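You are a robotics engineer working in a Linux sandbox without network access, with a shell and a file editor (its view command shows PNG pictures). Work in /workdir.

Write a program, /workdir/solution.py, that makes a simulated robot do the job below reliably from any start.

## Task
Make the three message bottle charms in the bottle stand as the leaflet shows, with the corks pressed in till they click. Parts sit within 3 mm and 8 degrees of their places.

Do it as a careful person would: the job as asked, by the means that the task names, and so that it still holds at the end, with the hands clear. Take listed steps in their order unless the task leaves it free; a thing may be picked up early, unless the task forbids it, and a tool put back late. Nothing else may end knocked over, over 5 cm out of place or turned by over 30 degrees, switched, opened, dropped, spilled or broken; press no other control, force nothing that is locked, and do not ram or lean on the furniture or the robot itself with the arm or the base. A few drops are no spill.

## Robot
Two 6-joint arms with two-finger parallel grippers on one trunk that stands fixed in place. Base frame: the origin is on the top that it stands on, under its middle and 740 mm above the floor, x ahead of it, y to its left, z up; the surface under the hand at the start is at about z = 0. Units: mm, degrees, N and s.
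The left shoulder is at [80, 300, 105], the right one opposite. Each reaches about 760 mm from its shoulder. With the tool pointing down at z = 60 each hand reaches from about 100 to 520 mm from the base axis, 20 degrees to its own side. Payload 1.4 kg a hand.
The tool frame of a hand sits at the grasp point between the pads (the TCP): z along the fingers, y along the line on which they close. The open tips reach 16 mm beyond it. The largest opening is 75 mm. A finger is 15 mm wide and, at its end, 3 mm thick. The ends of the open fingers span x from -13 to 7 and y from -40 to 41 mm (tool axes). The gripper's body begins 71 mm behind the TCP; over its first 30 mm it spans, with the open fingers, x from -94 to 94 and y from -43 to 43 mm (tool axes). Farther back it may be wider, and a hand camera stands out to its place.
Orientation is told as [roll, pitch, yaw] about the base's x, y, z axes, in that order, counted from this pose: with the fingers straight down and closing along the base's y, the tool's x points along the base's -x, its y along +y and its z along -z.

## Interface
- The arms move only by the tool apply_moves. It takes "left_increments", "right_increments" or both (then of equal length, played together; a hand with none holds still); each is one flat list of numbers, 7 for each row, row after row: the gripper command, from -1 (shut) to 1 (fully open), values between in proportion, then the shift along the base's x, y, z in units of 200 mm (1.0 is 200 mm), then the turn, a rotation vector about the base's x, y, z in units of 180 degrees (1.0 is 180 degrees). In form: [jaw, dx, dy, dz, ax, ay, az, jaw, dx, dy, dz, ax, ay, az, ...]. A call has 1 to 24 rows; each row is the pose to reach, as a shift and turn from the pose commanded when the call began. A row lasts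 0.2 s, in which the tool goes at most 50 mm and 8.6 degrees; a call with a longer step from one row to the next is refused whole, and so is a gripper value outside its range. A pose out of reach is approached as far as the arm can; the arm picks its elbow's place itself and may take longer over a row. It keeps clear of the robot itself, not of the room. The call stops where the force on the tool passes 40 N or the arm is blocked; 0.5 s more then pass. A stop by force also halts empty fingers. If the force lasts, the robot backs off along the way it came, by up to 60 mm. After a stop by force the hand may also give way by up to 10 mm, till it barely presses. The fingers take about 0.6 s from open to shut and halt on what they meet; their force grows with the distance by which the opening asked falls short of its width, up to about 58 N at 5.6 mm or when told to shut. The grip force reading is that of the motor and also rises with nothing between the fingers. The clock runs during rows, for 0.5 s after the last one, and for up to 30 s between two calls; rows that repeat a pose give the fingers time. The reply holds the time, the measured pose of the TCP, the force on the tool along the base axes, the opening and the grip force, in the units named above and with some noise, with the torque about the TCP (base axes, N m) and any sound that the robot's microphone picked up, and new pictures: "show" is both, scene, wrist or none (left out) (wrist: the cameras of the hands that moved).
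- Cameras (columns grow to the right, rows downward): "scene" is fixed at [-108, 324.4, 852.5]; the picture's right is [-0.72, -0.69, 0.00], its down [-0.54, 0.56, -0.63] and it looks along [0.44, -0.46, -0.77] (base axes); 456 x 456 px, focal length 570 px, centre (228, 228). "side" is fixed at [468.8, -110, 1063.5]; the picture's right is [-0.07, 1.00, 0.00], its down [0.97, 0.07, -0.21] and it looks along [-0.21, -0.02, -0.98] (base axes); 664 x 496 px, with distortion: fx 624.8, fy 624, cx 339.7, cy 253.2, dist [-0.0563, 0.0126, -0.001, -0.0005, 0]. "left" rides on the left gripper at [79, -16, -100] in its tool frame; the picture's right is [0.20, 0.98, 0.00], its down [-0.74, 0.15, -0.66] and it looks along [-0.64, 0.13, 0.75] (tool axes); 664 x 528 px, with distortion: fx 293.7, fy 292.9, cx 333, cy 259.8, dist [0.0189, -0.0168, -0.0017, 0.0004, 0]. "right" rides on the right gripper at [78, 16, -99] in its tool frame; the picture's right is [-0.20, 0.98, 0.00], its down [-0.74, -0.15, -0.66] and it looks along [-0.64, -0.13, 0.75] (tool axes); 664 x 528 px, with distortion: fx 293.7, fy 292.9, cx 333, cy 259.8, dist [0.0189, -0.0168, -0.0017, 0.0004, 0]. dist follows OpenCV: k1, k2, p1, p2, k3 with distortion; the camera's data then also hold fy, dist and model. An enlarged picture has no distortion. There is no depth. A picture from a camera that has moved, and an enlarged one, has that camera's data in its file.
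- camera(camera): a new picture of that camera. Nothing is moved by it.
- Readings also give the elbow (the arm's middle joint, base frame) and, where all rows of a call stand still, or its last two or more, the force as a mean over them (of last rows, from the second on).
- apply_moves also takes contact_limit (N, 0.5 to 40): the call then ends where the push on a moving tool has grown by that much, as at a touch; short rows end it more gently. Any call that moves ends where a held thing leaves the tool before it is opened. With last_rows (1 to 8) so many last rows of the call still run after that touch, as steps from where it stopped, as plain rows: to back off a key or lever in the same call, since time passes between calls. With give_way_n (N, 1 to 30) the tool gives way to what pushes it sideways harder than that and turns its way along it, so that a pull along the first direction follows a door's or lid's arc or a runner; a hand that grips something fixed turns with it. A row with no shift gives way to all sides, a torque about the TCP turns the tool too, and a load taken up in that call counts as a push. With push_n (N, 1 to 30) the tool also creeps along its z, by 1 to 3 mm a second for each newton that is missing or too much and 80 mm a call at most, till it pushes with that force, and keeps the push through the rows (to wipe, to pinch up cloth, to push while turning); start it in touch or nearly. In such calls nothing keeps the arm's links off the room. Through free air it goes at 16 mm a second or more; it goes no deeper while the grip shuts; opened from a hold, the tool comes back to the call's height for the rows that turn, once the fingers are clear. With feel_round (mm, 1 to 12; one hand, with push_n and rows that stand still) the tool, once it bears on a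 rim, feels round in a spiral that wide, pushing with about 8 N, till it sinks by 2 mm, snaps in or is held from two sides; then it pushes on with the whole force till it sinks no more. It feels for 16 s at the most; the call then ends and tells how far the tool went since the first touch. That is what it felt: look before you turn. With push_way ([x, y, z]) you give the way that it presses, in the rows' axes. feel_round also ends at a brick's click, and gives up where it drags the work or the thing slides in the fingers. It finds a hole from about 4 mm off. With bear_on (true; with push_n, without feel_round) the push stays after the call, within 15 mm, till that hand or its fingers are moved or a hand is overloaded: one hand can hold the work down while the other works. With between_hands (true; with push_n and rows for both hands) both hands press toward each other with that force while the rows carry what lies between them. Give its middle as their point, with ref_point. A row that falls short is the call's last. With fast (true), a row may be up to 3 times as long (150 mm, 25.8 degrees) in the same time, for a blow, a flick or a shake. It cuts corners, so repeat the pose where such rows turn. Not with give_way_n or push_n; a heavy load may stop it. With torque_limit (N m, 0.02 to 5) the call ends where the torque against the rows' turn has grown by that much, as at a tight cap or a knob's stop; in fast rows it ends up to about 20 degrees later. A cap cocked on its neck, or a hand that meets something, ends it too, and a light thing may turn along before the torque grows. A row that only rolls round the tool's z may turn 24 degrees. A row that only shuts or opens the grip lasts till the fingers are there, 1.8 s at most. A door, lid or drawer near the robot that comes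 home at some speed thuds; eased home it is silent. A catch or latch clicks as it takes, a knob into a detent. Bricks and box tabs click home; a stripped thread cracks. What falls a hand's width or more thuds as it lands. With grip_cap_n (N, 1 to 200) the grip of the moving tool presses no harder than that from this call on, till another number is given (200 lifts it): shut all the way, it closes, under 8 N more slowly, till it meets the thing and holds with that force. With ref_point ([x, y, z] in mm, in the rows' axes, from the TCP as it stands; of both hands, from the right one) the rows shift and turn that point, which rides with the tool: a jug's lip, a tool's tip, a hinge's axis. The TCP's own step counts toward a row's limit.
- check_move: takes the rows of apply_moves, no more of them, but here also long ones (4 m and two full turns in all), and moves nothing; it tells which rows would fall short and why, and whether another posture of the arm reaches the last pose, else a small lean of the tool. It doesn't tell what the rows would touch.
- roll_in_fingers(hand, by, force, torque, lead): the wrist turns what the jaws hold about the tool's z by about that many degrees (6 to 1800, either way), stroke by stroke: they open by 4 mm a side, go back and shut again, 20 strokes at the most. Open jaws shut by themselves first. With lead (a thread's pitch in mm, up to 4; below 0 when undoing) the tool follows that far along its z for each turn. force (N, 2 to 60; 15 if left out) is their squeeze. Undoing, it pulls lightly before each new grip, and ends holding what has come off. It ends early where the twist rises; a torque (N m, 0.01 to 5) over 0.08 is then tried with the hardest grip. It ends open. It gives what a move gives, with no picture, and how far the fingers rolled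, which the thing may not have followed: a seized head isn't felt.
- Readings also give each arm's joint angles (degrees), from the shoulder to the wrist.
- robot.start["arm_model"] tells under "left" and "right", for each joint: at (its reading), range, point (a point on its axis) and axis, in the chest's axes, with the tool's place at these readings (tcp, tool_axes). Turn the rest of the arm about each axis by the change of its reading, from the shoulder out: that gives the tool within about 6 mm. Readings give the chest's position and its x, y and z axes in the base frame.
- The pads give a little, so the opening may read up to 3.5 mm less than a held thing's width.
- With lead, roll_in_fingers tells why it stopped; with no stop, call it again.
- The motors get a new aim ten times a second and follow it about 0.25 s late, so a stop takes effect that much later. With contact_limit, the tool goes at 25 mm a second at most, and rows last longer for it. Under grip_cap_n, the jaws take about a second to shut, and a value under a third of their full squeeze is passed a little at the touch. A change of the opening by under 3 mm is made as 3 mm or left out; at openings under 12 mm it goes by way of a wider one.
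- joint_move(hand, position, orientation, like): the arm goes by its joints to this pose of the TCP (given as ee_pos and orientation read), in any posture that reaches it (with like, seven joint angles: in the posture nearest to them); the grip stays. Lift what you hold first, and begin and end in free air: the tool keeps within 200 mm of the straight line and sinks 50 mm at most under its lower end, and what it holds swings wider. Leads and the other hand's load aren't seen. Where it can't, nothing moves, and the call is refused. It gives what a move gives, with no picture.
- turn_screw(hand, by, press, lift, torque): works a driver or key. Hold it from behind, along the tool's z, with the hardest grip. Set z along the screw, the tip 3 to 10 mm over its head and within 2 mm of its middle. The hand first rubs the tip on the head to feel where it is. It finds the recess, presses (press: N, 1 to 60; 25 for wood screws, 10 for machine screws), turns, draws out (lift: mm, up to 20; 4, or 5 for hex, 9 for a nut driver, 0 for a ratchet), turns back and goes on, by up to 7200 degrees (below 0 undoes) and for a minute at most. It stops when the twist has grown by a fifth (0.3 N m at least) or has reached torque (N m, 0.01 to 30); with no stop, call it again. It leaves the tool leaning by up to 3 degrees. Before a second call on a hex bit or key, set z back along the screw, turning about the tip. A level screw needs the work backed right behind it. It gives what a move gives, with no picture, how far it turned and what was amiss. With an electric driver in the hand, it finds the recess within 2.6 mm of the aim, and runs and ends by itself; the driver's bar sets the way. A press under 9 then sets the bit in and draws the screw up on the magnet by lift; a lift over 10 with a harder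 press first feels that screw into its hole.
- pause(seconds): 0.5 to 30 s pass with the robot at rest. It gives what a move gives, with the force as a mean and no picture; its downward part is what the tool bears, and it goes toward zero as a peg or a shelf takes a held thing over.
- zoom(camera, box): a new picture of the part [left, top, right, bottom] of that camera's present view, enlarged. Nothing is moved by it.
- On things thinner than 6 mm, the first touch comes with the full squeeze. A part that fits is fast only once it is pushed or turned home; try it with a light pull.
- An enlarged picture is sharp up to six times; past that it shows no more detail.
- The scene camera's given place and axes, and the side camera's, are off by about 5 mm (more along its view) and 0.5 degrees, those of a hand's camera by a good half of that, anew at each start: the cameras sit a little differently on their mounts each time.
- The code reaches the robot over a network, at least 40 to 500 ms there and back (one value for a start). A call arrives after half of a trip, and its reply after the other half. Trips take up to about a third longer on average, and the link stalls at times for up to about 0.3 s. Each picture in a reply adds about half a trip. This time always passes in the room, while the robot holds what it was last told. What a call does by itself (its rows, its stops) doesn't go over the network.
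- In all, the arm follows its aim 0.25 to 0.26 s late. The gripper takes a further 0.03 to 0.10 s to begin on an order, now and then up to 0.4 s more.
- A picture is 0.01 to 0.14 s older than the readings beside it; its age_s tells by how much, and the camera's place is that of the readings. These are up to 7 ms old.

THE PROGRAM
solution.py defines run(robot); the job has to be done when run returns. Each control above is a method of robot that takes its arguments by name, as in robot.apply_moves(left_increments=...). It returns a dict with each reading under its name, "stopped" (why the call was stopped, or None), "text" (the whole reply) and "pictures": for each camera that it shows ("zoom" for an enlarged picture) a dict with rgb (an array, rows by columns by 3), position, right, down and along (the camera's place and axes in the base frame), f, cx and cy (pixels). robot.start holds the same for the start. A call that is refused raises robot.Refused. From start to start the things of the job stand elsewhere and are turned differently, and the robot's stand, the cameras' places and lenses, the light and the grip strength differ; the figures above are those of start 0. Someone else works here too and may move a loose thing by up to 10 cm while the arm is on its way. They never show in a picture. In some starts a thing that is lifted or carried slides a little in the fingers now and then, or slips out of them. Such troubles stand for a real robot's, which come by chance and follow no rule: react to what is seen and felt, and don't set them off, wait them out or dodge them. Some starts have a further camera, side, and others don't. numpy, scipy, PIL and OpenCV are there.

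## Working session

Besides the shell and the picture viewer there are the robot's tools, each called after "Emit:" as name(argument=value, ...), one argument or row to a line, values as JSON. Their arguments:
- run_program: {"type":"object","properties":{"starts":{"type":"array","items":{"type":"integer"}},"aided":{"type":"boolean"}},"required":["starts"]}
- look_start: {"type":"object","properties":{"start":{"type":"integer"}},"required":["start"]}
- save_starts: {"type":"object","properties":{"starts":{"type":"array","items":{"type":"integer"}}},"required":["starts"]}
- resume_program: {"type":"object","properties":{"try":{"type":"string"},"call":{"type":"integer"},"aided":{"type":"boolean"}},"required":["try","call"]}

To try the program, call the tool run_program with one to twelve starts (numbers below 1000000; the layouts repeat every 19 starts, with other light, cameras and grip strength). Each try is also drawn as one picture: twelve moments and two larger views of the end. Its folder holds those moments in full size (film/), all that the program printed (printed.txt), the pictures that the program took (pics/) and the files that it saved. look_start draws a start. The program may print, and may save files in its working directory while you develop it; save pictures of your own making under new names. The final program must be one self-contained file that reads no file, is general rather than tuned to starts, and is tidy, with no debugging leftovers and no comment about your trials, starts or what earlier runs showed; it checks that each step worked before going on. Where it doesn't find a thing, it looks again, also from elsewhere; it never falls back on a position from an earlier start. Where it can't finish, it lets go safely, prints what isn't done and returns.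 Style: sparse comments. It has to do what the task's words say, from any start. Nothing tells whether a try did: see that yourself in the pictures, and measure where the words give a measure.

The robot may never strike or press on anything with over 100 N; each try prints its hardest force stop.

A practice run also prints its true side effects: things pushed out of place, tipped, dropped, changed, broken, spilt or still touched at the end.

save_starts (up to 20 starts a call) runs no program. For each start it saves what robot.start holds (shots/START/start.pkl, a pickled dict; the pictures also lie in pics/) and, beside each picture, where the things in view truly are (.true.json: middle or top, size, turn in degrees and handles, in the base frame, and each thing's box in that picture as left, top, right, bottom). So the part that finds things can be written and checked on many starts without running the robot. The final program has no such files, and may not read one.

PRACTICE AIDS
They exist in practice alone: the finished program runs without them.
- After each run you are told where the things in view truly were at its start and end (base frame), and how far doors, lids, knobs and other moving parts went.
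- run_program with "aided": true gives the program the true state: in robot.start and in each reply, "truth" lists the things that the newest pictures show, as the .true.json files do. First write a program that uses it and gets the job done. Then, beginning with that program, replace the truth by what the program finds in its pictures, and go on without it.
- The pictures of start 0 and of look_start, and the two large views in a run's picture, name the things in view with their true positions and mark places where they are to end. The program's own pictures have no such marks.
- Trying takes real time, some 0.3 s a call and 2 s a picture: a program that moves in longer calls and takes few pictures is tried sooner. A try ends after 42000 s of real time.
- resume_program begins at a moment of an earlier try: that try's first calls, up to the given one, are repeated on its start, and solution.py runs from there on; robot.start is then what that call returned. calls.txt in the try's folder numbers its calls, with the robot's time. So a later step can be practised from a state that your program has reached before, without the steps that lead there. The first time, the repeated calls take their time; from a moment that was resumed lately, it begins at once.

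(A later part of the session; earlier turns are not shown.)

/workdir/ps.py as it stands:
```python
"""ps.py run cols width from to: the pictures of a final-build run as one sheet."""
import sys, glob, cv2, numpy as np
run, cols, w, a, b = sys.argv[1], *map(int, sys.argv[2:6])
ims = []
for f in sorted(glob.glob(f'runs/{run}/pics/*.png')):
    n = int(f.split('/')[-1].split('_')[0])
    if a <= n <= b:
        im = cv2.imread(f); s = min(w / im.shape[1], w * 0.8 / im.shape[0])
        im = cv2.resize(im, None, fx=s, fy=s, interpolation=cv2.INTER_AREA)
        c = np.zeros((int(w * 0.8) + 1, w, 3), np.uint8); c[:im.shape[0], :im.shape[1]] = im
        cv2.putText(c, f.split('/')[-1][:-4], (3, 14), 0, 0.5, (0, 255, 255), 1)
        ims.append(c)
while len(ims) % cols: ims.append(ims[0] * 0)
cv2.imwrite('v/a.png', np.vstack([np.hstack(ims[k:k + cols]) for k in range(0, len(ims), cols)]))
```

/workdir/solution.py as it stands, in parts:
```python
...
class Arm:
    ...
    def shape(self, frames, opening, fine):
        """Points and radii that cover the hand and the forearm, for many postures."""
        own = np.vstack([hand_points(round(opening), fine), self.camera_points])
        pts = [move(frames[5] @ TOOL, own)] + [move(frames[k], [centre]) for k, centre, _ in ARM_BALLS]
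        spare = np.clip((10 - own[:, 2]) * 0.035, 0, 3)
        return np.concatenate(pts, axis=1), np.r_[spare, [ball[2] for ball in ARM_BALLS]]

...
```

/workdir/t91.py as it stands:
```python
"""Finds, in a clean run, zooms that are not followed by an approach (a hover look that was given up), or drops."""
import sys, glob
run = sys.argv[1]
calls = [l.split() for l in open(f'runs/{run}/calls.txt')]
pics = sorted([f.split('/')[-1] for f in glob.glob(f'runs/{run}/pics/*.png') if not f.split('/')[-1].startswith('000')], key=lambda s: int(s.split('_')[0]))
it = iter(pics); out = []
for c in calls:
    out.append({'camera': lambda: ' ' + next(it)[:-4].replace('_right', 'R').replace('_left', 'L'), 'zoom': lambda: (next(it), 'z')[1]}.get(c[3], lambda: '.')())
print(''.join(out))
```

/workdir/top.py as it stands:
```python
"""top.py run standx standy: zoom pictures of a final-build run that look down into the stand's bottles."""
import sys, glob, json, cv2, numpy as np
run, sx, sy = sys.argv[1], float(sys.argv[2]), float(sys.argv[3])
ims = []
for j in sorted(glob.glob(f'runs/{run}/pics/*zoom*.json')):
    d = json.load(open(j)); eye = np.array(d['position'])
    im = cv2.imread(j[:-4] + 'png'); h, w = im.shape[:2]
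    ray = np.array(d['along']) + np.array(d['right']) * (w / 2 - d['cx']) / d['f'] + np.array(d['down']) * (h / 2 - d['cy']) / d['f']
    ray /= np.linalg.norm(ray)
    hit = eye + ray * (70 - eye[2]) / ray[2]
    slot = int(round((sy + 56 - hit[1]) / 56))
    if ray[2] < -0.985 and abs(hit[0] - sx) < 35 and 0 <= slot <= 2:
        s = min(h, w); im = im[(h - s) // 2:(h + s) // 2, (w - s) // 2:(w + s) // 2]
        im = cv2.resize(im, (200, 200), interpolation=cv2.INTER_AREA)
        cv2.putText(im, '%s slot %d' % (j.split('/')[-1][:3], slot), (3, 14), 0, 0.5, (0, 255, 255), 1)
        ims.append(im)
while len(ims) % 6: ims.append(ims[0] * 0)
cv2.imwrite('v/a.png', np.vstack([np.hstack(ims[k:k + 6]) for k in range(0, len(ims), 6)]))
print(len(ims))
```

Emit:
run_program(
  starts=[748,749,750,751,752,753,754,755,756,757,758,759],
)

```text
start 748: the program ran to its end; ended at 875 s after 589 calls; force stops 0; side effects: none; picture: runs/072_start748/film.png
truly, at the start (base frame, mm): charm bottle middle [382.0, 68.0, 37.0], turned 52.0 degrees; pink glass pearl middle [448.0, -476.0, 15.0], turned 162.0 degrees; blue paper scroll middle [447.0, -569.0, 23.0], turned 73.0 degrees; charm bottle middle [348.0, 167.0, 37.0], turned 72.0 degrees; yellow glass pearl middle [355.0, -550.0, 15.0], turned -16.0 degrees; green paper scroll middle [351.0, -379.0, 23.0], turned 158.0 degrees; charm bottle middle [405.0, 175.0, 37.0], turned 161.0 degrees; teal glass pearl middle [450.0, -422.0, 15.0], turned 24.0 degrees; red paper scroll middle [302.0, -540.0, 23.0], turned 156.0 degrees; cork stopper middle [472.0, -11.0, 18.0], turned -131.0 degrees; cork stopper middle [468.0, 203.0, 14.0], turned 66.0 degrees; cork stopper middle [482.0, 84.0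, 18.0], turned -129.0 degrees; floral fabric middle [387.0, 330.0, 24.0], its own corners [[320.0, 420.0, 5.0], [261.0, 324.0, 0.0], [400.0, 241.0, 26.0], [510.0, 243.0, 1.0]], 23% lying open; black glass pearl middle [313.0, -425.0, 18.0], turned -93.0 degrees; scroll board middle [361.0, -453.0, 9.0], turned -93.0 degrees; purple paper scroll middle [419.0, -481.0, 23.0], turned -93.0 degrees
truly, at the end (base frame, mm): charm bottle middle [317.0, -141.0, 41.0], turned 36.0 degrees; blue paper scroll middle [317.0, -141.0, 43.0], turned 139.0 degrees; charm bottle middle [317.0, -197.0, 41.0], turned 32.0 degrees; yellow glass pearl middle [318.0, -197.0, 22.0], turned 45.0 degrees; green paper scroll middle [317.0, -196.0, 43.0], turned -167.0 degrees; charm bottle middle [317.0, -254.0, 41.0], turned 112.0 degrees; teal glass pearl middle [318.0, -254.0, 22.0], turned 41.0 degrees; red paper scroll middle [316.0, -253.0, 43.0], turned -98.0 degrees; cork stopper middle [317.0, -197.0, 76.0], turned 90.0 degrees; cork stopper middle [317.0, -141.0, 76.0], turned 90.0 degrees; cork stopper middle [317.0, -254.0, 76.0], turned -93.0 degrees; bottle stand middle [317.0, -197.0, 11.0], turned -90.0 degrees; floral fabric middle [387.0, 330.0, 24.0], its own corners [[320.0, 420.0, 5.0], [261.0, 324.0, 0.0], [400.0, 241.0, 26.0], [510.0, 243.0, 1.0]], 23% lying open

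start 749: the program ran to its end; ended at 983 s after 595 calls; force stops 0; side effects: none; picture: runs/072_start749/film.png
truly, at the start (base frame, mm): charm bottle middle [368.0, 173.0, 37.0], turned 60.0 degrees; pink glass pearl middle [464.0, -457.0, 15.0], turned -78.0 degrees; blue paper scroll middle [450.0, -416.0, 23.0], turned -54.0 degrees; charm bottle middle [532.0, 105.0, 10.0], turned 84.0 degrees; yellow glass pearl middle [442.0, -319.0, 7.0], turned -149.0 degrees; green paper scroll middle [499.0, -581.0, 15.0], turned -15.0 degrees; charm bottle middle [353.0, 33.0, 37.0], turned 103.0 degrees; teal glass pearl middle [486.0, -370.0, 15.0], turned -55.0 degrees; red paper scroll middle [446.0, -362.0, 23.0], turned 32.0 degrees; cork stopper middle [370.0, -37.0, 18.0], turned 35.0 degrees; cork stopper middle [478.0, 21.0, 18.0], turned 164.0 degrees; cork stopper middle [316.0, -43.0, 18.0], turned -93.0 degrees; floral fabric middle [387.0, 330.0, 24.0], its own corners [[320.0, 420.0, 5.0], [261.0, 324.0, 0.0], [400.0, 241.0, 26.0], [510.0, 243.0, 1.0]], 23% lying open; bottle stand middle [317.0, -197.0, 11.0], turned -90.0 degrees; black glass pearl middle [307.0, -427.0, 18.0], turned -90.0 degrees; scroll board middle [357.0, -452.0, 9.0], turned -90.0 degrees
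truly, at the end (base frame, mm): charm bottle middle [317.0, -197.0, 41.0], turned 24.0 degrees; pink glass pearl middle [317.0, -140.0, 22.0], turned 72.0 degrees; blue paper scroll middle [316.0, -141.0, 43.0], turned -9.0 degrees; charm bottle middle [317.0, -253.0, 41.0], turned -178.0 degrees; yellow glass pearl middle [318.0, -197.0, 22.0], turned 150.0 degrees; green paper scroll middle [316.0, -197.0, 43.0], turned 35.0 degrees; charm bottle middle [317.0, -141.0, 41.0], turned 87.0 degrees; teal glass pearl middle [316.0, -252.0, 22.0], turned 71.0 degrees; red paper scroll middle [317.0, -253.0, 43.0], turned 51.0 degrees; cork stopper middle [317.0, -197.0, 76.0], turned 92.0 degrees; cork stopper middle [317.0, -253.0, 76.0], turned 91.0 degrees; cork stopper middle [317.0, -141.0, 76.0], turned -91.0 degrees; floral fabric middle [387.0, 330.0, 24.0], its own corners [[320.0, 420.0, 5.0], [261.0, 324.0, 0.0], [400.0, 241.0, 26.0], [510.0, 243.0, 1.0]], 23% lying open; black glass pearl middle [307.0, -427.0, 18.0], turned -90.0 degrees; bottle stand middle [317.0, -197.0, 11.0], turned -90.0 degrees
Mishap: a straight move is out of reach.

start 750: the program ran to its end; ended at 870 s after 605 calls; force stops 0; side effects: none; picture: runs/072_start750/film.png
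truly, at the start (base frame, mm): charm bottle middle [317.0, -175.0, 29.0], turned -131.0 degrees; pink glass pearl middle [376.0, -594.0, 15.0], turned 17.0 degrees; blue paper scroll middle [388.0, -671.0, 23.0], turned 153.0 degrees; charm bottle middle [375.0, -175.0, 29.0], turned 145.0 degrees; yellow glass pearl middle [312.0, -672.0, 15.0], turned 18.0 degrees; green paper scroll middle [271.0, -663.0, 23.0], turned 152.0 degrees; charm bottle middle [246.0, 91.0, 37.0], turned 58.0 degrees; teal glass pearl middle [297.0, -615.0, 15.0], turned -122.0 degrees; red paper scroll middle [295.0, -461.0, 23.0], turned 12.0 degrees; cork stopper middle [345.0, 12.0, 18.0], turned -64.0 degrees; cork stopper middle [341.0, -59.0, 18.0], turned 138.0 degrees; cork stopper middle [238.0, 37.0, 18.0], turned 96.0 degrees; bottle charm leaflet middle [527.0, -297.0, 133.0], turned -90.0 degrees; floral fabric middle [287.0, 230.0, 24.0], its own corners [[220.0, 320.0, 5.0], [161.0, 224.0, 0.0], [300.0, 141.0, 26.0], [410.0, 143.0, 1.0]], 23% lying open; bottle stand middle [217.0, -297.0, 11.0], turned -90.0 degrees; scroll board middle [274.0, -557.0, 9.0], turned -90.0 degrees
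truly, at the end (base frame, mm): charm bottle middle [217.0, -241.0, 41.0], turned -140.0 degrees; pink glass pearl middle [218.0, -241.0, 22.0], turned -174.0 degrees; blue paper scroll middle [216.0, -240.0, 43.0], turned -165.0 degrees; charm bottle middle [217.0, -298.0, 41.0], turned 109.0 degrees; yellow glass pearl middle [218.0, -299.0, 22.0], turned -32.0 degrees; green paper scroll middle [217.0, -297.0, 43.0], turned -171.0 degrees; charm bottle middle [217.0, -353.0, 41.0], turned -63.0 degrees; teal glass pearl middle [217.0, -354.0, 22.0], turned -145.0 degrees; red paper scroll middle [218.0, -352.0, 43.0], turned 11.0 degrees; cork stopper middle [217.0, -298.0, 76.0], turned -93.0 degrees; cork stopper middle [217.0, -241.0, 76.0], turned 92.0 degrees; cork stopper middle [217.0, -353.0, 76.0], turned -90.0 degrees; bottle stand middle [217.0, -297.0, 11.0], turned -90.0 degrees; floral fabric middle [287.0, 230.0, 24.0], its own corners [[220.0, 320.0, 5.0], [161.0, 224.0, 0.0], [300.0, 141.0, 26.0], [410.0, 143.0, 1.0]], 23% lying open; stamp leaflet middle [489.0, 639.0, 403.0], turned -90.0 degrees; bottle charm leaflet middle [527.0, -297.0, 133.0], turned -90.0 degrees

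start 751: the program ran to its end; ended at 831 s after 625 calls; force stops 0; side effects: none; picture: runs/072_start751/film.png
truly, at the start (base frame, mm): charm bottle middle [454.0, -75.0, 22.0], turned 78.0 degrees; pink glass pearl middle [399.0, -593.0, 15.0], turned 53.0 degrees; blue paper scroll middle [316.0, -445.0, 23.0], turned -24.0 degrees; charm bottle middle [471.0, -46.0, 10.0], turned 79.0 degrees; yellow glass pearl middle [316.0, -485.0, 15.0], turned 151.0 degrees; green paper scroll middle [447.0, -674.0, 15.0], turned 30.0 degrees; charm bottle middle [321.0, 33.0, 37.0], turned 167.0 degrees; teal glass pearl middle [268.0, -447.0, 15.0], turned -84.0 degrees; red paper scroll middle [309.0, -569.0, 23.0], turned 143.0 degrees; cork stopper middle [465.0, -197.0, 10.0], turned 137.0 degrees; cork stopper middle [419.0, -13.0, 18.0], turned -53.0 degrees; cork stopper middle [263.0, -139.0, 18.0], turned 26.0 degrees; black glass pearl middle [257.0, -527.0, 18.0], turned -90.0 degrees; floral fabric middle [337.0, 230.0, 24.0], its own corners [[270.0, 320.0, 5.0], [211.0, 224.0, 0.0], [350.0, 141.0, 26.0], [460.0, 143.0, 1.0]], 23% lying open; scroll board middle [307.0, -552.0, 9.0], turned -90.0 degrees; purple paper scroll middle [367.0, -577.0, 23.0], turned -90.0 degrees
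truly, at the end (base frame, mm): charm bottle middle [267.0, -297.0, 41.0], turned 152.0 degrees; blue paper scroll middle [268.0, -240.0, 43.0], turned 32.0 degrees; charm bottle middle [267.0, -353.0, 41.0], turned 128.0 degrees; yellow glass pearl middle [268.0, -298.0, 22.0], turned -173.0 degrees; green paper scroll middle [267.0, -296.0, 43.0], turned 56.0 degrees; charm bottle middle [267.0, -241.0, 41.0], turned 126.0 degrees; red paper scroll middle [266.0, -354.0, 43.0], turned 173.0 degrees; cork stopper middle [267.0, -297.0, 76.0], turned -93.0 degrees; cork stopper middle [267.0, -353.0, 76.0], turned -90.0 degrees; cork stopper middle [267.0, -241.0, 76.0], turned 92.0 degrees; bottle stand middle [267.0, -297.0, 11.0], turned -90.0 degrees; floral fabric middle [337.0, 230.0, 24.0], its own corners [[270.0, 320.0, 5.0], [211.0, 224.0, 0.0], [350.0, 141.0, 26.0], [460.0, 143.0, 1.0]], 23% lying open; bottle charm leaflet middle [575.0, -283.0, 133.0], turned -89.0 degrees

start 752: the program ran to its end; ended at 800 s after 563 calls; force stops 0; side effects: none; picture: runs/072_start752/film.png
truly, at the start (base frame, mm): charm bottle middle [296.0, -5.0, 37.0], turned 36.0 degrees; pink glass pearl middle [444.0, -646.0, 7.0], turned 110.0 degrees; blue paper scroll middle [410.0, -665.0, 23.0], turned -50.0 degrees; charm bottle middle [306.0, 77.0, 37.0], turned 47.0 degrees; yellow glass pearl middle [305.0, -559.0, 15.0], turned 144.0 degrees; green paper scroll middle [450.0, -518.0, 15.0], turned 24.0 degrees; charm bottle middle [383.0, 91.0, 29.0], turned 73.0 degrees; teal glass pearl middle [338.0, -583.0, 15.0], turned -23.0 degrees; red paper scroll middle [383.0, -434.0, 23.0], turned -78.0 degrees; cork stopper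 middle [368.0, -151.0, 18.0], turned -15.0 degrees; cork stopper middle [458.0, -146.0, 11.0], turned -27.0 degrees; cork stopper middle [255.0, -143.0, 18.0], turned 89.0 degrees; floral fabric middle [337.0, 230.0, 24.0], its own corners [[270.0, 320.0, 5.0], [211.0, 224.0, 0.0], [350.0, 141.0, 26.0], [460.0, 143.0, 1.0]], 23% lying open; black glass pearl middle [257.0, -527.0, 18.0], turned -90.0 degrees; scroll board middle [307.0, -552.0, 9.0], turned -90.0 degrees; purple paper scroll middle [367.0, -577.0, 23.0], turned -90.0 degrees
truly, at the end (base frame, mm): charm bottle middle [267.0, -241.0, 41.0], turned -97.0 degrees; pink glass pearl middle [268.0, -240.0, 22.0], turned 121.0 degrees; blue paper scroll middle [267.0, -241.0, 43.0], turned 2.0 degrees; charm bottle middle [267.0, -297.0, 41.0], turned -10.0 degrees; green paper scroll middle [269.0, -296.0, 43.0], turned 70.0 degrees; charm bottle middle [267.0, -353.0, 41.0], turned 44.0 degrees; teal glass pearl middle [266.0, -354.0, 21.0], turned -32.0 degrees; red paper scroll middle [268.0, -353.0, 43.0], turned -56.0 degrees; cork stopper middle [267.0, -297.0, 76.0], turned 89.0 degrees; cork stopper middle [267.0, -353.0, 76.0], turned -87.0 degrees; cork stopper middle [267.0, -241.0, 76.0], turned 88.0 degrees; bottle stand middle [267.0, -297.0, 11.0], turned -90.0 degrees; floral fabric middle [337.0, 230.0, 24.0], its own corners [[270.0, 320.0, 5.0], [211.0, 224.0, 0.0], [350.0, 141.0, 26.0], [460.0, 143.0, 1.0]], 23% lying open; bottle charm leaflet middle [580.0, -315.0, 133.0], turned -89.0 degrees

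start 753: the program ran to its end; ended at 986 s after 602 calls; force stops 0; side effects: none; picture: runs/072_start753/film.png
truly, at the start (base frame, mm): charm bottle middle [522.0, 102.0, 10.0], turned 86.0 degrees; pink glass pearl middle [352.0, -471.0, 15.0], turned -132.0 degrees; blue paper scroll middle [331.0, -385.0, 23.0], turned 23.0 degrees; charm bottle middle [433.0, -44.0, 37.0], turned -27.0 degrees; yellow glass pearl middle [493.0, -501.0, 7.0], turned -91.0 degrees; green paper scroll middle [337.0, -347.0, 23.0], turned -164.0 degrees; charm bottle middle [325.0, -50.0, 37.0], turned -59.0 degrees; teal glass pearl middle [418.0, -553.0, 15.0], turned 109.0 degrees; red paper scroll middle [435.0, -473.0, 23.0], turned -140.0 degrees; cork stopper middle [418.0, 179.0, 18.0], turned -114.0 degrees; cork stopper middle [355.0, 144.0, 18.0], turned -53.0 degrees; cork stopper middle [462.0, 77.0, 18.0], turned -99.0 degrees; floral fabric middle [387.0, 330.0, 24.0], its own corners [[320.0, 420.0, 5.0], [261.0, 324.0, 0.0], [400.0, 241.0, 26.0], [510.0, 243.0, 1.0]], 23% lying open; black glass pearl middle [299.0, -419.0, 18.0], turned -91.0 degrees; scroll board middle [348.0, -444.0, 9.0], turned -91.0 degrees; purple paper scroll middle [408.0, -470.0, 23.0], turned -91.0 degrees
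truly, at the end (base frame, mm): charm bottle middle [317.0, -253.0, 41.0], turned 21.0 degrees; pink glass pearl middle [318.0, -141.0, 22.0], turned -56.0 degrees; blue paper scroll middle [317.0, -142.0, 43.0], turned 75.0 degrees; charm bottle middle [317.0, -197.0, 41.0], turned -44.0 degrees; yellow glass pearl middle [316.0, -197.0, 22.0], turned -53.0 degrees; green paper scroll middle [317.0, -196.0, 43.0], turned -135.0 degrees; charm bottle middle [317.0, -141.0, 41.0], turned -72.0 degrees; red paper scroll middle [317.0, -253.0, 43.0], turned -110.0 degrees; cork stopper middle [317.0, -253.0, 76.0], turned 89.0 degrees; cork stopper middle [317.0, -197.0, 76.0], turned 89.0 degrees; cork stopper middle [317.0, -141.0, 76.0], turned 90.0 degrees; black glass pearl middle [299.0, -419.0, 18.0], turned -91.0 degrees; bottle stand middle [317.0, -197.0, 11.0], turned -90.0 degrees; floral fabric middle [387.0, 330.0, 24.0], its own corners [[320.0, 420.0, 5.0], [261.0, 324.0, 0.0], [400.0, 241.0, 26.0], [510.0, 243.0, 1.0]], 23% lying open; scroll board middle [348.0, -444.0, 9.0], turned -91.0 degrees
Mishap: the cork does not show where it was.

start 754: the program ran to its end; ended at 954 s after 684 calls; force stops 0; side effects: none; picture: runs/072_start754/film.png
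truly, at the start (base frame, mm): charm bottle middle [420.0, -13.0, 10.0], turned 89.0 degrees; pink glass pearl middle [223.0, -369.0, 7.0], turned -2.0 degrees; blue paper scroll middle [271.0, -566.0, 23.0], turned 58.0 degrees; charm bottle middle [382.0, 181.0, 10.0], turned 179.0 degrees; yellow glass pearl middle [288.0, -461.0, 15.0], turned 153.0 degrees; green paper scroll middle [225.0, -415.0, 23.0], turned 165.0 degrees; charm bottle middle [262.0, 120.0, 37.0], turned -113.0 degrees; teal glass pearl middle [240.0, -571.0, 15.0], turned -61.0 degrees; red paper scroll middle [237.0, -494.0, 23.0], turned -18.0 degrees; cork stopper middle [402.0, 86.0, 10.0], turned -101.0 degrees; cork stopper middle [466.0, -57.0, 10.0], turned 8.0 degrees; cork stopper middle [209.0, 125.0, 18.0], turned 39.0 degrees; bottle charm leaflet middle [521.0, -321.0, 133.0], turned -91.0 degrees; floral fabric middle [288.0, 280.0, 22.0], its own corners [[221.0, 370.0, 6.0], [161.0, 274.0, 0.0], [300.0, 191.0, 24.0], [410.0, 196.0, 1.0]], 23% lying open; bottle stand middle [217.0, -247.0, 11.0], turned -90.0 degrees; purple paper scroll middle [317.0, -527.0, 23.0], turned -90.0 degrees
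truly, at the end (base frame, mm): charm bottle middle [217.0, -246.0, 41.0], turned -141.0 degrees; pink glass pearl middle [216.0, -191.0, 22.0], turned 128.0 degrees; blue paper scroll middle [219.0, -191.0, 43.0], turned 146.0 degrees; charm bottle middle [218.0, -303.0, 41.0], turned 159.0 degrees; yellow glass pearl middle [217.0, -248.0, 22.0], turned -178.0 degrees; green paper scroll middle [217.0, -246.0, 43.0], turned 158.0 degrees; charm bottle middle [218.0, -191.0, 41.0], turned -169.0 degrees; teal glass pearl middle [218.0, -302.0, 21.0], turned 14.0 degrees; red paper scroll middle [217.0, -304.0, 43.0], turned 10.0 degrees; cork stopper middle [217.0, -246.0, 76.0], turned -91.0 degrees; cork stopper middle [218.0, -191.0, 76.0], turned -88.0 degrees; cork stopper middle [218.0, -303.0, 76.0], turned 90.0 degrees; floral fabric middle [289.0, 281.0, 22.0], its own corners [[221.0, 370.0, 6.0], [161.0, 274.0, 0.0], [302.0, 188.0, 22.0], [413.0, 201.0, 1.0]], 23% lying open; bottle stand middle [217.0, -247.0, 11.0], turned -90.0 degrees; bottle charm leaflet middle [521.0, -321.0, 133.0], turned -91.0 degrees

start 755: the program ran to its end; ended at 1205 s after 689 calls; force stops 0; side effects: none; picture: runs/072_start755/film.png
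truly, at the start (base frame, mm): charm bottle middle [417.0, -26.0, 10.0], turned -88.0 degrees; pink glass pearl middle [192.0, -452.0, 15.0], turned 63.0 degrees; blue paper scroll middle [289.0, -589.0, 23.0], turned -18.0 degrees; charm bottle middle [374.0, -101.0, 37.0], turned 17.0 degrees; yellow glass pearl middle [347.0, -644.0, 15.0], turned -59.0 degrees; green paper scroll middle [351.0, -513.0, 23.0], turned 6.0 degrees; charm bottle middle [349.0, 136.0, 10.0], turned 169.0 degrees; teal glass pearl middle [257.0, -485.0, 15.0], turned 93.0 degrees; red paper scroll middle [379.0, -535.0, 23.0], turned -84.0 degrees; cork stopper middle [340.0, -233.0, 10.0], turned -78.0 degrees; cork stopper middle [459.0, 58.0, 10.0], turned 10.0 degrees; cork stopper middle [238.0, -203.0, 10.0], turned -91.0 degrees; black glass pearl middle [207.0, -527.0, 18.0], turned -90.0 degrees; scroll board middle [257.0, -552.0, 9.0], turned -90.0 degrees; floral fabric middle [287.0, 230.0, 23.0], its own corners [[220.0, 320.0, 5.0], [161.0, 224.0, 0.0], [297.0, 142.0, 24.0], [409.0, 142.0, 2.0]], 22% lying open; purple paper scroll middle [317.0, -577.0, 23.0], turned -90.0 degrees
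truly, at the end (base frame, mm): charm bottle middle [217.0, -297.0, 41.0], turned 20.0 degrees; pink glass pearl middle [216.0, -241.0, 22.0], turned 129.0 degrees; blue paper scroll middle [218.0, -240.0, 43.0], turned 43.0 degrees; charm bottle middle [217.0, -241.0, 41.0], turned -20.0 degrees; yellow glass pearl middle [217.0, -296.0, 22.0], turned -45.0 degrees; green paper scroll middle [216.0, -298.0, 43.0], turned 25.0 degrees; charm bottle middle [217.0, -353.0, 41.0], turned -29.0 degrees; teal glass pearl middle [216.0, -354.0, 22.0], turned 123.0 degrees; red paper scroll middle [218.0, -354.0, 43.0], turned -74.0 degrees; cork stopper middle [217.0, -297.0, 76.0], turned -93.0 degrees; cork stopper middle [217.0, -353.0, 76.0], turned -92.0 degrees; cork stopper middle [217.0, -241.0, 76.0], turned -87.0 degrees; floral fabric middle [286.0, 230.0, 23.0], its own corners [[220.0, 320.0, 5.0], [161.0, 224.0, 0.0], [294.0, 144.0, 24.0], [409.0, 141.0, 2.0]], 23% lying open; bottle stand middle [217.0, -297.0, 11.0], turned -90.0 degrees; bottle charm leaflet middle [526.0, -302.0, 133.0], turned -91.0 degrees

start 756: the program ran to its end; ended at 972 s after 634 calls; force stops 0; side effects: none; picture: runs/072_start756/film.png
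truly, at the start (base frame, mm): charm bottle middle [329.0, 154.0, 37.0], turned 102.0 degrees; pink glass pearl middle [398.0, -587.0, 7.0], turned 11.0 degrees; blue paper scroll middle [394.0, -313.0, 6.0], turned 0.0 degrees; charm bottle middle [339.0, 20.0, 37.0], turned 148.0 degrees; yellow glass pearl middle [372.0, -505.0, 15.0], turned 161.0 degrees; green paper scroll middle [370.0, -379.0, 23.0], turned 45.0 degrees; charm bottle middle [518.0, 112.0, 10.0], turned 90.0 degrees; teal glass pearl middle [454.0, -404.0, 15.0], turned -55.0 degrees; red paper scroll middle [329.0, -344.0, 23.0], turned -27.0 degrees; cork stopper middle [483.0, 138.0, 10.0], turned 112.0 degrees; cork stopper middle [496.0, 45.0, 10.0], turned 26.0 degrees; cork stopper middle [345.0, 85.0, 18.0], turned -120.0 degrees; floral fabric middle [387.0, 330.0, 24.0], its own corners [[320.0, 420.0, 5.0], [261.0, 324.0, 0.0], [400.0, 241.0, 26.0], [510.0, 243.0, 1.0]], 23% lying open; bottle stand middle [317.0, -197.0, 11.0], turned -90.0 degrees; black glass pearl middle [307.0, -427.0, 18.0], turned -90.0 degrees; scroll board middle [357.0, -452.0, 9.0], turned -90.0 degrees
truly, at the end (base frame, mm): charm bottle middle [317.0, -197.0, 41.0], turned 63.0 degrees; pink glass pearl middle [317.0, -141.0, 22.0], turned 154.0 degrees; blue paper scroll middle [316.0, -141.0, 43.0], turned -28.0 degrees; charm bottle middle [317.0, -142.0, 41.0], turned 143.0 degrees; yellow glass pearl middle [318.0, -196.0, 22.0], turned -146.0 degrees; green paper scroll middle [318.0, -197.0, 43.0], turned 73.0 degrees; charm bottle middle [318.0, -253.0, 41.0], turned 89.0 degrees; teal glass pearl middle [318.0, -252.0, 22.0], turned 27.0 degrees; red paper scroll middle [318.0,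 -254.0, 43.0], turned -8.0 degrees; cork stopper middle [318.0, -253.0, 76.0], turned 88.0 degrees; cork stopper middle [317.0, -197.0, 76.0], turned -88.0 degrees; cork stopper middle [317.0, -141.0, 76.0], turned 89.0 degrees; floral fabric middle [387.0, 330.0, 24.0], its own corners [[320.0, 420.0, 5.0], [261.0, 324.0, 0.0], [400.0, 241.0, 26.0], [510.0, 243.0, 1.0]], 23% lying open; black glass pearl middle [307.0, -427.0, 18.0], turned -90.0 degrees; bottle stand middle [317.0, -197.0, 11.0], turned -90.0 degrees

start 757: the program ran to its end; ended at 821 s after 606 calls; force stops 0; side effects: none; picture: runs/072_start757/film.png
truly, at the start (base frame, mm): charm bottle middle [539.0, 150.0, 10.0], turned -89.0 degrees; pink glass pearl middle [354.0, -515.0, 15.0], turned 86.0 degrees; blue paper scroll middle [324.0, -487.0, 23.0], turned -176.0 degrees; charm bottle middle [328.0, -59.0, 37.0], turned 165.0 degrees; yellow glass pearl middle [454.0, -583.0, 7.0], turned -40.0 degrees; green paper scroll middle [346.0, -390.0, 23.0], turned -26.0 degrees; charm bottle middle [320.0, 192.0, 29.0], turned -21.0 degrees; teal glass pearl middle [433.0, -525.0, 15.0], turned -134.0 degrees; red paper scroll middle [467.0, -339.0, 23.0], turned 36.0 degrees; cork stopper middle [472.0, 77.0, 18.0], turned -1.0 degrees; cork stopper middle [539.0, 78.0, 10.0], turned -136.0 degrees; cork stopper middle [382.0, -10.0, 18.0], turned 129.0 degrees; floral fabric middle [387.0, 330.0, 24.0], its own corners [[320.0, 420.0, 5.0], [261.0, 324.0, 0.0], [400.0, 241.0, 26.0], [510.0, 243.0, 1.0]], 23% lying open; black glass pearl middle [293.0, -407.0, 18.0], turned -89.0 degrees; scroll board middle [343.0, -431.0, 9.0], turned -89.0 degrees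; purple paper scroll middle [404.0, -455.0, 23.0], turned -89.0 degrees
truly, at the end (base frame, mm): charm bottle middle [317.0, -253.0, 41.0], turned -118.0 degrees; pink glass pearl middle [317.0, -142.0, 22.0], turned 161.0 degrees; blue paper scroll middle [316.0, -140.0, 43.0], turned -106.0 degrees; charm bottle middle [317.0, -141.0, 41.0], turned 158.0 degrees; yellow glass pearl middle [316.0, -197.0, 22.0], turned 125.0 degrees; green paper scroll middle [318.0, -196.0, 43.0], turned 7.0 degrees; charm bottle middle [317.0, -197.0, 41.0], turned -59.0 degrees; teal glass pearl middle [318.0, -252.0, 22.0], turned -117.0 degrees; red paper scroll middle [317.0, -254.0, 43.0], turned 53.0 degrees; cork stopper middle [317.0, -197.0, 76.0], turned 91.0 degrees; cork stopper middle [317.0, -253.0, 76.0], turned 87.0 degrees; cork stopper middle [317.0, -141.0, 76.0], turned 89.0 degrees; black glass pearl middle [293.0, -407.0, 18.0], turned -89.0 degrees; bottle stand middle [317.0, -197.0, 11.0], turned -90.0 degrees; floral fabric middle [387.0, 330.0, 24.0], its own corners [[320.0, 420.0, 5.0], [261.0, 324.0, 0.0], [400.0, 241.0, 26.0], [510.0, 243.0, 1.0]], 23% lying open; scroll board middle [343.0, -431.0, 9.0], turned -89.0 degrees
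Mishap: the right arm was stopped: stopped in row 6 (right hand): the held thing left the tool; the commanded pose is now the measured one.

start 758: the program ran to its end; ended at 1005 s after 589 calls; force stops 0; side effects: none; picture: runs/072_start758/film.png
truly, at the start (base frame, mm): charm bottle middle [500.0, -47.0, 10.0], turned 90.0 degrees; pink glass pearl middle [449.0, -587.0, 7.0], turned 3.0 degrees; blue paper scroll middle [478.0, -372.0, 23.0], turned 0.0 degrees; charm bottle middle [456.0, -15.0, 37.0], turned 95.0 degrees; yellow glass pearl middle [466.0, -548.0, 15.0], turned -68.0 degrees; green paper scroll middle [386.0, -621.0, 15.0], turned 116.0 degrees; charm bottle middle [455.0, 70.0, 37.0], turned -106.0 degrees; teal glass pearl middle [367.0, -351.0, 15.0], turned -58.0 degrees; red paper scroll middle [496.0, -477.0, 15.0], turned 129.0 degrees; cork stopper middle [350.0, 33.0, 18.0], turned 39.0 degrees; cork stopper middle [414.0, -74.0, 18.0], turned -145.0 degrees; cork stopper middle [335.0, -62.0, 18.0], turned 96.0 degrees; floral fabric middle [387.0, 330.0, 24.0], its own corners [[320.0, 420.0, 5.0], [261.0, 324.0, 0.0], [400.0, 241.0, 26.0], [510.0, 243.0, 1.0]], 23% lying open; black glass pearl middle [307.0, -427.0, 18.0], turned -90.0 degrees; scroll board middle [357.0, -452.0, 9.0], turned -90.0 degrees; purple paper scroll middle [417.0, -477.0, 23.0], turned -90.0 degrees
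truly, at the end (base frame, mm): charm bottle middle [318.0, -197.0, 41.0], turned 152.0 degrees; pink glass pearl middle [316.0, -140.0, 22.0], turned 110.0 degrees; blue paper scroll middle [318.0, -141.0, 43.0], turned 35.0 degrees; charm bottle middle [318.0, -254.0, 41.0], turned 68.0 degrees; green paper scroll middle [318.0, -198.0, 43.0], turned -174.0 degrees; charm bottle middle [317.0, -141.0, 41.0], turned -118.0 degrees; teal glass pearl middle [317.0, -253.0, 22.0], turned -42.0 degrees; red paper scroll middle [318.0, -254.0, 43.0], turned 160.0 degrees; cork stopper middle [318.0, -254.0, 76.0], turned 89.0 degrees; cork stopper middle [318.0, -197.0, 76.0], turned -90.0 degrees; cork stopper middle [317.0, -141.0, 76.0], turned 88.0 degrees; black glass pearl middle [307.0, -427.0, 18.0], turned -90.0 degrees; bottle stand middle [317.0, -197.0, 11.0], turned -90.0 degrees; floral fabric middle [387.0, 330.0, 24.0], its own corners [[320.0, 420.0, 5.0], [261.0, 324.0, 0.0], [400.0, 241.0, 26.0], [510.0, 243.0, 1.0]], 23% lying open
Mishap: the right arm was stopped: stopped in row 23 (right hand): the held thing left the tool; the commanded pose is now the measured one.

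start 759: the program ran to its end; ended at 907 s after 620 calls; force stops 0; side effects: none; picture: runs/072_start759/film.png
truly, at the start (base frame, mm): charm bottle middle [335.0, -146.0, 10.0], turned 178.0 degrees; blue paper scroll middle [393.0, -374.0, 15.0], turned 6.0 degrees; charm bottle middle [382.0, 102.0, 10.0], turned -100.0 degrees; green paper scroll middle [375.0, -635.0, 15.0], turned -71.0 degrees; charm bottle middle [274.0, -93.0, 37.0], turned 88.0 degrees; teal glass pearl middle [238.0, -637.0, 7.0], turned -66.0 degrees; red paper scroll middle [319.0, -636.0, 15.0], turned 142.0 degrees; cork stopper middle [235.0, -18.0, 18.0], turned 19.0 degrees; cork stopper middle [205.0, -96.0, 18.0], turned 90.0 degrees; cork stopper middle [359.0, 55.0, 11.0], turned 4.0 degrees; bottle charm leaflet middle [523.0, -307.0, 133.0], turned -92.0 degrees; floral fabric middle [287.0, 280.0, 24.0], its own corners [[220.0, 370.0, 5.0], [161.0, 274.0, 0.0], [300.0, 191.0, 26.0], [410.0, 193.0, 1.0]], 23% lying open; bottle stand middle [217.0, -247.0, 11.0], turned -90.0 degrees; purple paper scroll middle [317.0, -527.0, 23.0], turned -90.0 degrees; scroll board middle [257.0, -502.0, 9.0], turned -90.0 degrees; black glass pearl middle [207.0, -477.0, 18.0], turned -90.0 degrees
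truly, at the end (base frame, mm): charm bottle middle [217.0, -247.0, 41.0], turned 12.0 degrees; pink glass pearl middle [217.0, -189.0, 22.0], turned -139.0 degrees; blue paper scroll middle [218.0, -191.0, 43.0], turned 121.0 degrees; charm bottle middle [217.0, -303.0, 41.0], turned -82.0 degrees; yellow glass pearl middle [218.0, -248.0, 22.0], turned 113.0 degrees; green paper scroll middle [217.0, -246.0, 43.0], turned -27.0 degrees; charm bottle middle [217.0, -190.0, 41.0], turned 77.0 degrees; teal glass pearl middle [218.0, -303.0, 22.0], turned 8.0 degrees; red paper scroll middle [217.0, -304.0, 43.0], turned 174.0 degrees; cork stopper middle [217.0, -247.0, 76.0], turned -92.0 degrees; cork stopper middle [217.0, -190.0, 76.0], turned 89.0 degrees; cork stopper middle [217.0, -303.0, 76.0], turned 92.0 degrees; floral fabric middle [287.0, 280.0, 24.0], its own corners [[220.0, 370.0, 5.0], [161.0, 274.0, 0.0], [300.0, 191.0, 26.0], [410.0, 193.0, 1.0]], 23% lying open; bottle stand middle [217.0, -247.0, 11.0], turned -90.0 degrees; bottle charm leaflet middle [523.0, -307.0, 133.0], turned -92.0 degrees; black glass pearl middle [207.0, -477.0, 18.0], turned -90.0 degrees
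```

```bash
cd /workdir && cmp solution.py bak/final5.py && cat > t92.py <<'EOF'
import subprocess, cv2, numpy as np
rows = []
for run, x, y in (('072_start748', 317, -197), ('072_start751', 267, -297), ('072_start752', 267, -297), ('072_start753', 317, -197), ('072_start758', 317, -197)):
    subprocess.run(['python3', 'top.py', run, str(x), str(y)], capture_output=True)
    im = cv2.imread('v/a.png')
    tiles = [im[i:i + 200, j:j + 200] for i in range(0, im.shape[0], 200) for j in range(0, 1200, 200)]
    tiles = [t for t in tiles if t.any()]
    print(run, len(tiles))
    pick = tiles[3:9] + tiles[-3:]
    row = np.hstack([cv2.resize(t, (160, 160), interpolation=cv2.INTER_AREA) for t in pick])
    cv2.putText(row, run[-3:], (3, 154), 0, 0.6, (255, 255, 255), 2)
    rows.append(row)
cv2.imwrite('v/c.png', np.vstack(rows))
EOF
python3 t92.py; for r in 072_start757 072_start758 072_start749 072_start753; do echo $r; python3 t91.py $r; done
```

```text
072_start748 15
072_start751 15
072_start752 15
072_start753 15
072_start758 15
072_start757
.. 004R. 007R. 009R. 012R. 014R.. 018R... 024L. 027L. 029L. 032L.. 036Rzzzzzzzzzz. 049Rzz. 054Rzzzzzzz.. 067Lzzz. 072L.. 076Rz.. 081Rz....... 091Rz.. 096Rz....... 106Rz.. 111Lz... 117Rzzz....... 130R. 132Rz.. 136Rz....... 147Rz.. 151Lz.. 156Lz....... 166Lz...... 175Lz... 180Rz......... 193Rz. 196Rz.. 201Rz........ 212Rz.. 216Rz....... 225Rz. 229Rz.. 233Rz....... 243Rz.. 247Rz........... 261Rz. 264Rz.. 268Rz......... 280Rz.. 284Rz....... 293Rz. 296Rz.. 301Rz........ 311Rz.. 315Rz....... 325Rz. 328Rz.. 332Rz....... 342Rz.. 346Rz........... 360Rz. 363Rz.. 367Rz....... 377Rz.. 381Rz....... 390Rz. 393Rz.. 397Rz....... 407Rz.. 411Rz....... 420Rz. 423Rz... 429Rz....... 438Rz...... 446Rz.. 451R....... 459Rz...... 468Rz.. 472Rz....... 481Rz.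 484Rz.. 488Rz............ 503Rz. 506Rz.. 510Rz....... 520Rz...... 528Rz.. 532Rz....... 542Rz.. 546Rz............ 560Rz. 563Rz... 569Lz........ 579Lz...... 587Lz... 593Rz....... 602Rz...... 610Rz.. 614Rz....... 624Rz. 627Rz.. 631Rz............. 646Rz. 649Rz. 652Rz. 655Rz.
072_start758
.. 004R. 007R.. 011R. 014R. 017R... 022L. 025L. 027L. 030L.. 034Rzzzzzzzzz. 047Rzzz. 054Rzzzzz.. 065L. 067L.. 071Rz.. 076Rz....... 087Rz.. 091Rz........ 103Rz. 107Rz... 113Lz....... 124Lz...... 133Lz... 139Rz........ 150Rz.. 154Rz......... 166Rz. 169Rz.. 174Rz....... 184Rz.. 188Rz........ 199Rz. 203Rz.. 207Rz....... 217Rz.. 221Rz........... 235Rz. 238Rz.. 243Rz........ 253Rz.. 258Rz......... 269Rz. 272Rz.. 277Rzz....... 287Rz.. 291Rz....... 301Rz. 304Rz.. 308Rz....... 318Rz.. 322Rz......... 334Rz. 337Rz.. 341Rz........ 352Rz.. 356Rz....... 366Rz. 369Rz.. 373Rz......... 384Rz.. 389Rz........... 402Rz. 405Rz.. 410Rz....... 419Rz...... 427Rz.. 432Rz........ 442Rz...... 450Rz.. 455Rz....... 464Rz. 467Rz.. 471Rz............. 487Rz. 490Rz... 495Lz....... 505Lz...... 513Lz... 519Rz....... 528Rz...... 536Rz... 541Rzz....... 552Rz. 555Rz.. 559Rz............ 574Rz. 577Rz... 582Rz......... 593Rzzz. 599Rz.. 603Rz....... 612Rz. 615Rz.. 619Rz........... 633Rz. 636Rz. 639Rz. 642Rz.
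072_start749
.. 004R. 007R.. 011R. 014R. 017R... 022L.. 026L. 029L. 031L.. 035Rzzzzzz. 044Rzzz. 051Rzzzzzz.. 063L. 065L.. 069Rz.. 074Rz....... 085Rz.. 089Rz....... 100Rz.. 104Lz... 111Rz....... 121R. 123Rz.. 128Rz....... 138Rz. 141Rz... 147Lz....... 157Lz...... 166Lz... 172Rz........ 183Rz.. 187Rz........ 198Rz. 201Rz.. 206Rz....... 215Rz.. 220Rz....... 229Rz. 233Rz.. 237Rz....... 247Rz.. 251Rz....... 261Rz. 264Rz.. 268Rz....... 278Rz.. 282Rz....... 291Rz. 294Rz.. 299Rz....... 308Rz.. 312Rz....... 322Rz. 325Rz.. 329Rz......... 341Rz.. 345Rz........... 359Rz. 362Rz.. 366Rz....... 376Rz.. 380Rz....... 389Rz. 392Rz... 398Lz....... 407Lz...... 416Lz.... 422Rz....... 431Rz. 435Rz.. 439Rz. 442Rz...... 450Rz. 453Rz.. 457Rz....... 467Rz...... 475Rz.. 479Rzz....... 490Rz. 493Rz.. 497Rz........... 510Rz. 514Rz... 519Lz....... 528Lz...... 537Lz... 542Rz....... 551Rz...... 559Rz.. 564Rz....... 573Rz. 576Rz.. 580Rz............. 596Rz. 599Rz.. 603Rz....... 612Rz. 615Rz.. 619Rz............... 637Rz. 640Rz. 643Rz. 646Rz.
072_start753
.. 004R. 007R.. 011R. 013R.. 018R... 024L. 027L. 029L. 032L.. 036Rzzzzzzz. 047Rzzz. 053Rzzzzzz.. 065Lzzzz. 072L.. 076Rz.. 081Rz....... 091Rz.. 096Rz....... 106Rz. 110Rz.. 114Rz....... 125Rz.. 129Rz.......... 143Rz. 146Rz... 152Lz....... 162Lz...... 171Lz... 177Rz....... 187Rz.. 191Rz....... 201Rz. 204Rz.. 209Rz....... 219Rz.. 223Rz....... 233Rz. 236Rz.. 240Rz......... 252Rz.. 256Rz....... 266Rz. 269Rz.. 273Rz....... 283Rz.. 287Rz........... 301Rz. 304Rz.. 309Rz....... 318Rz.. 322Rz........... 336Rz. 339Rz.. 343Rz....... 353Rz.. 357Rz....... 367Rz. 370Rz.. 374Rz........ 384Rz.. 389Rz....... 398Rz. 401Rz.. 405Rz........ 416Rz...... 424Rz.. 429Rz....... 438Rz. 441Rz.. 445Rz.............. 462Rz.. 466Lz... 472Rz....... 481Rz...... 489Rz.. 494Rz....... 503Rz. 506Rz..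 510Rz............. 526Rz........... 539Rz.. 543Lz... 549Rz.. 553Lz. 556Lz. 559Lz. 562Lzz... 569Lzzz....... 580L. 582Lz...... 590Lz... 596Rz....... 605Rz...... 613Rz.. 617Rz....... 627Rz. 630Rz.. 634Rz.......... 646Rz. 649Rz. 652Rz. 655Rz.
```

View /workdir/v/c.png

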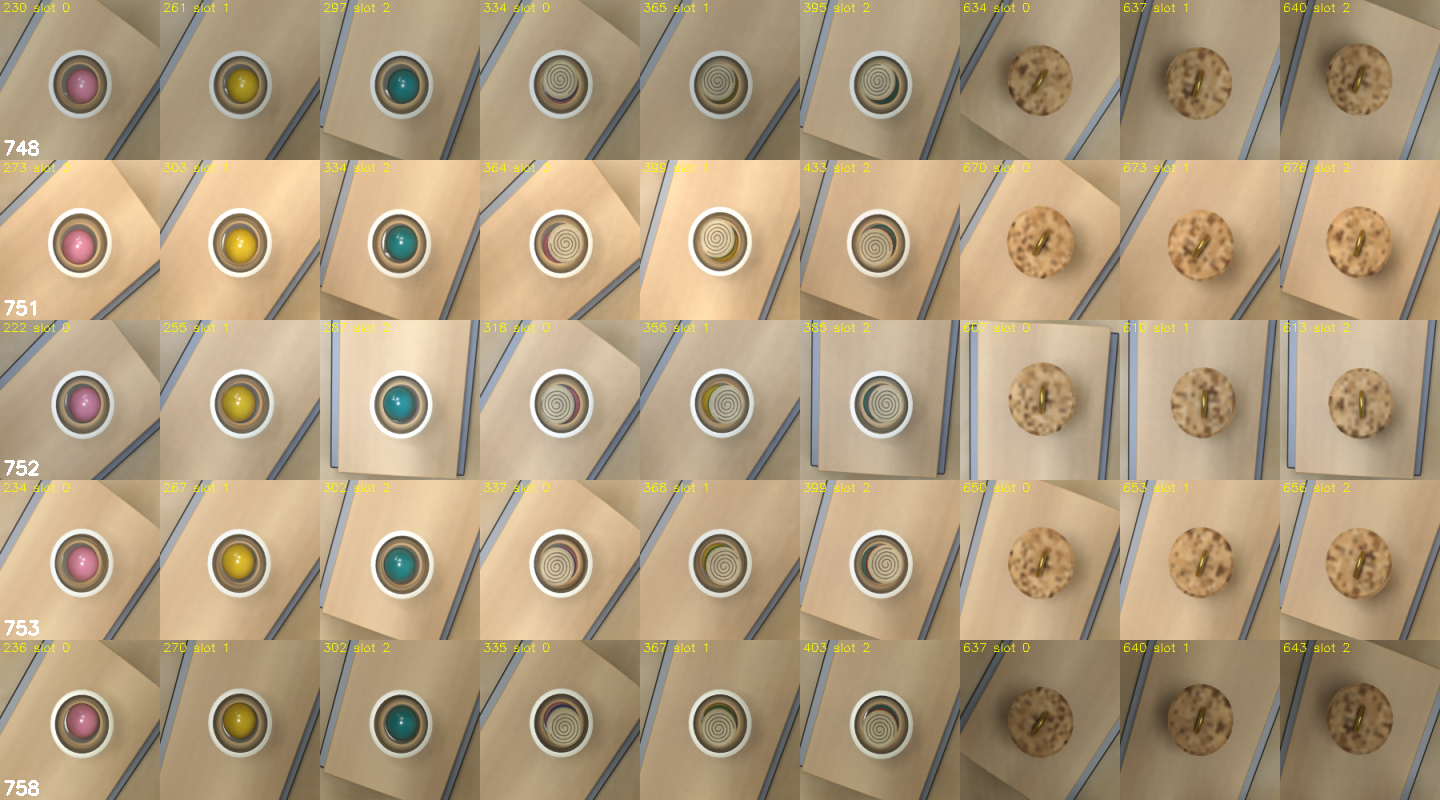

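```bash
cd /workdir && python3 - <<'EOF'
import subprocess, cv2, numpy as np
rows = []
for run, a, b in (('072_start757', 136, 157), ('072_start758', 577, 604), ('072_start749', 431, 454), ('072_start753', 543, 566)):
    subprocess.run(['python3', 'ps.py', run, '8', '190', str(a), str(b)])
    im = cv2.imread('v/a.png'); cv2.putText(im, run[-3:], (3, 145), 0, 0.7, (255, 255, 255), 2); rows.append(im)
cv2.imwrite('v/d.png', np.vstack(rows))
EOF
```

```text
(no output)
```

View /workdir/v/d.png

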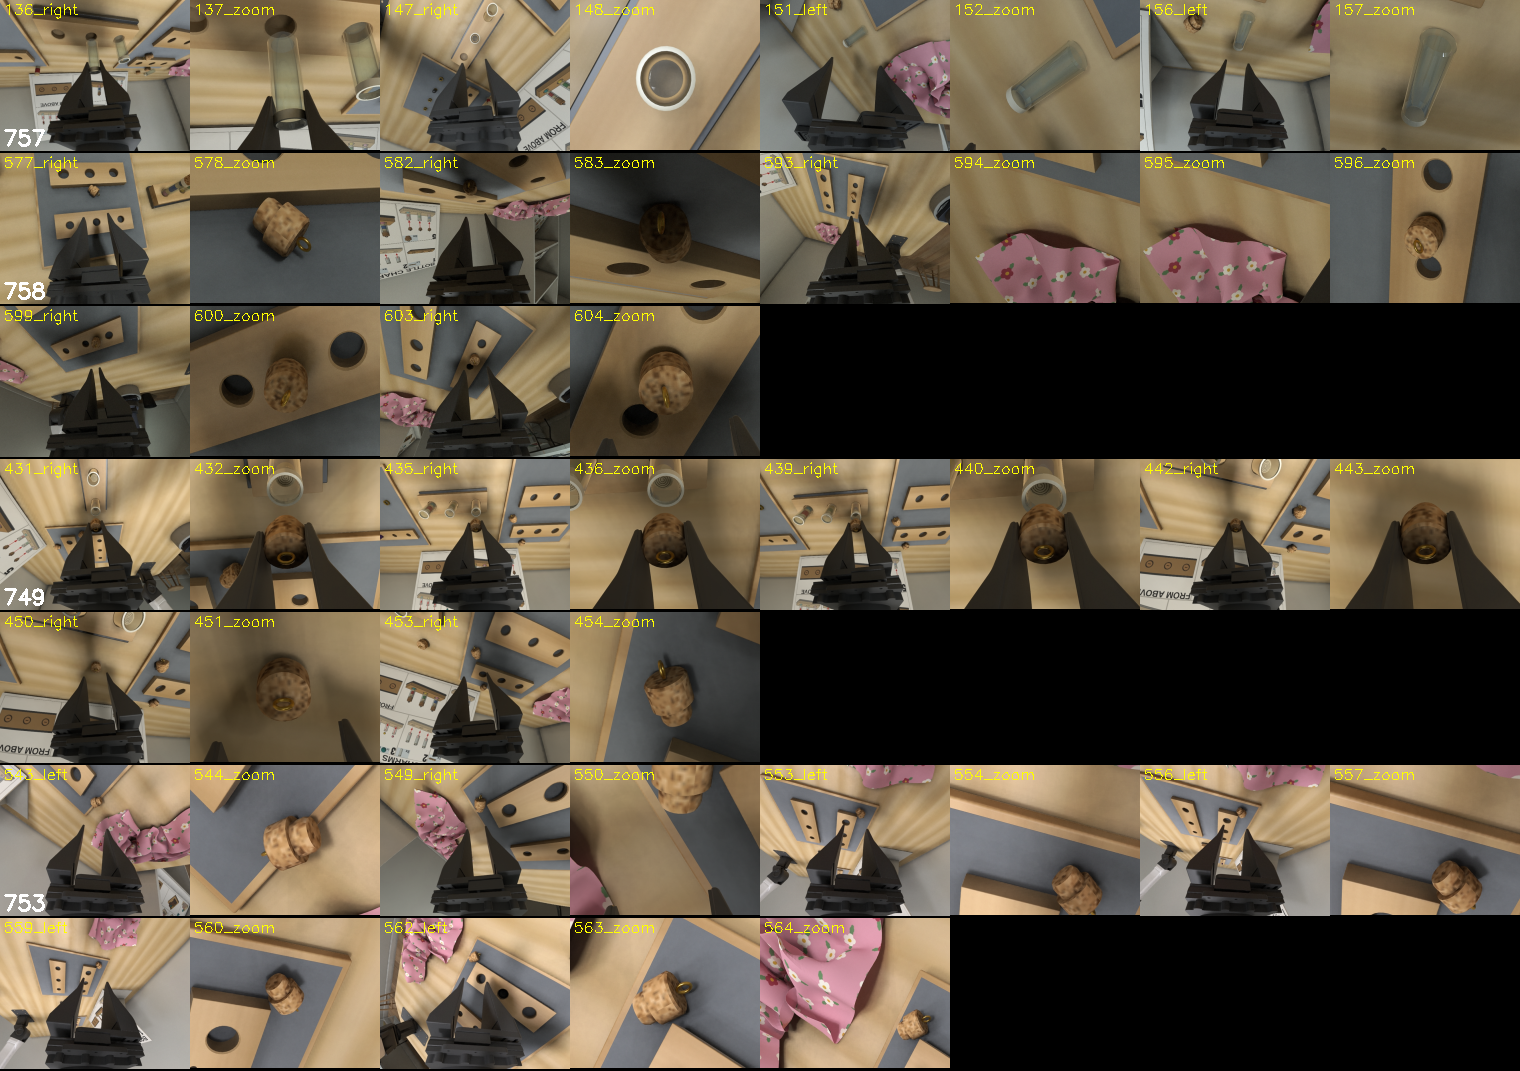

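```bash
cd /workdir && python3 ps.py 072_start757 6 250 175 213; cmp solution.py bak/final5.py && cmp solution.py runs/072_start757/solution.py && echo identical
```

```text
identical
```

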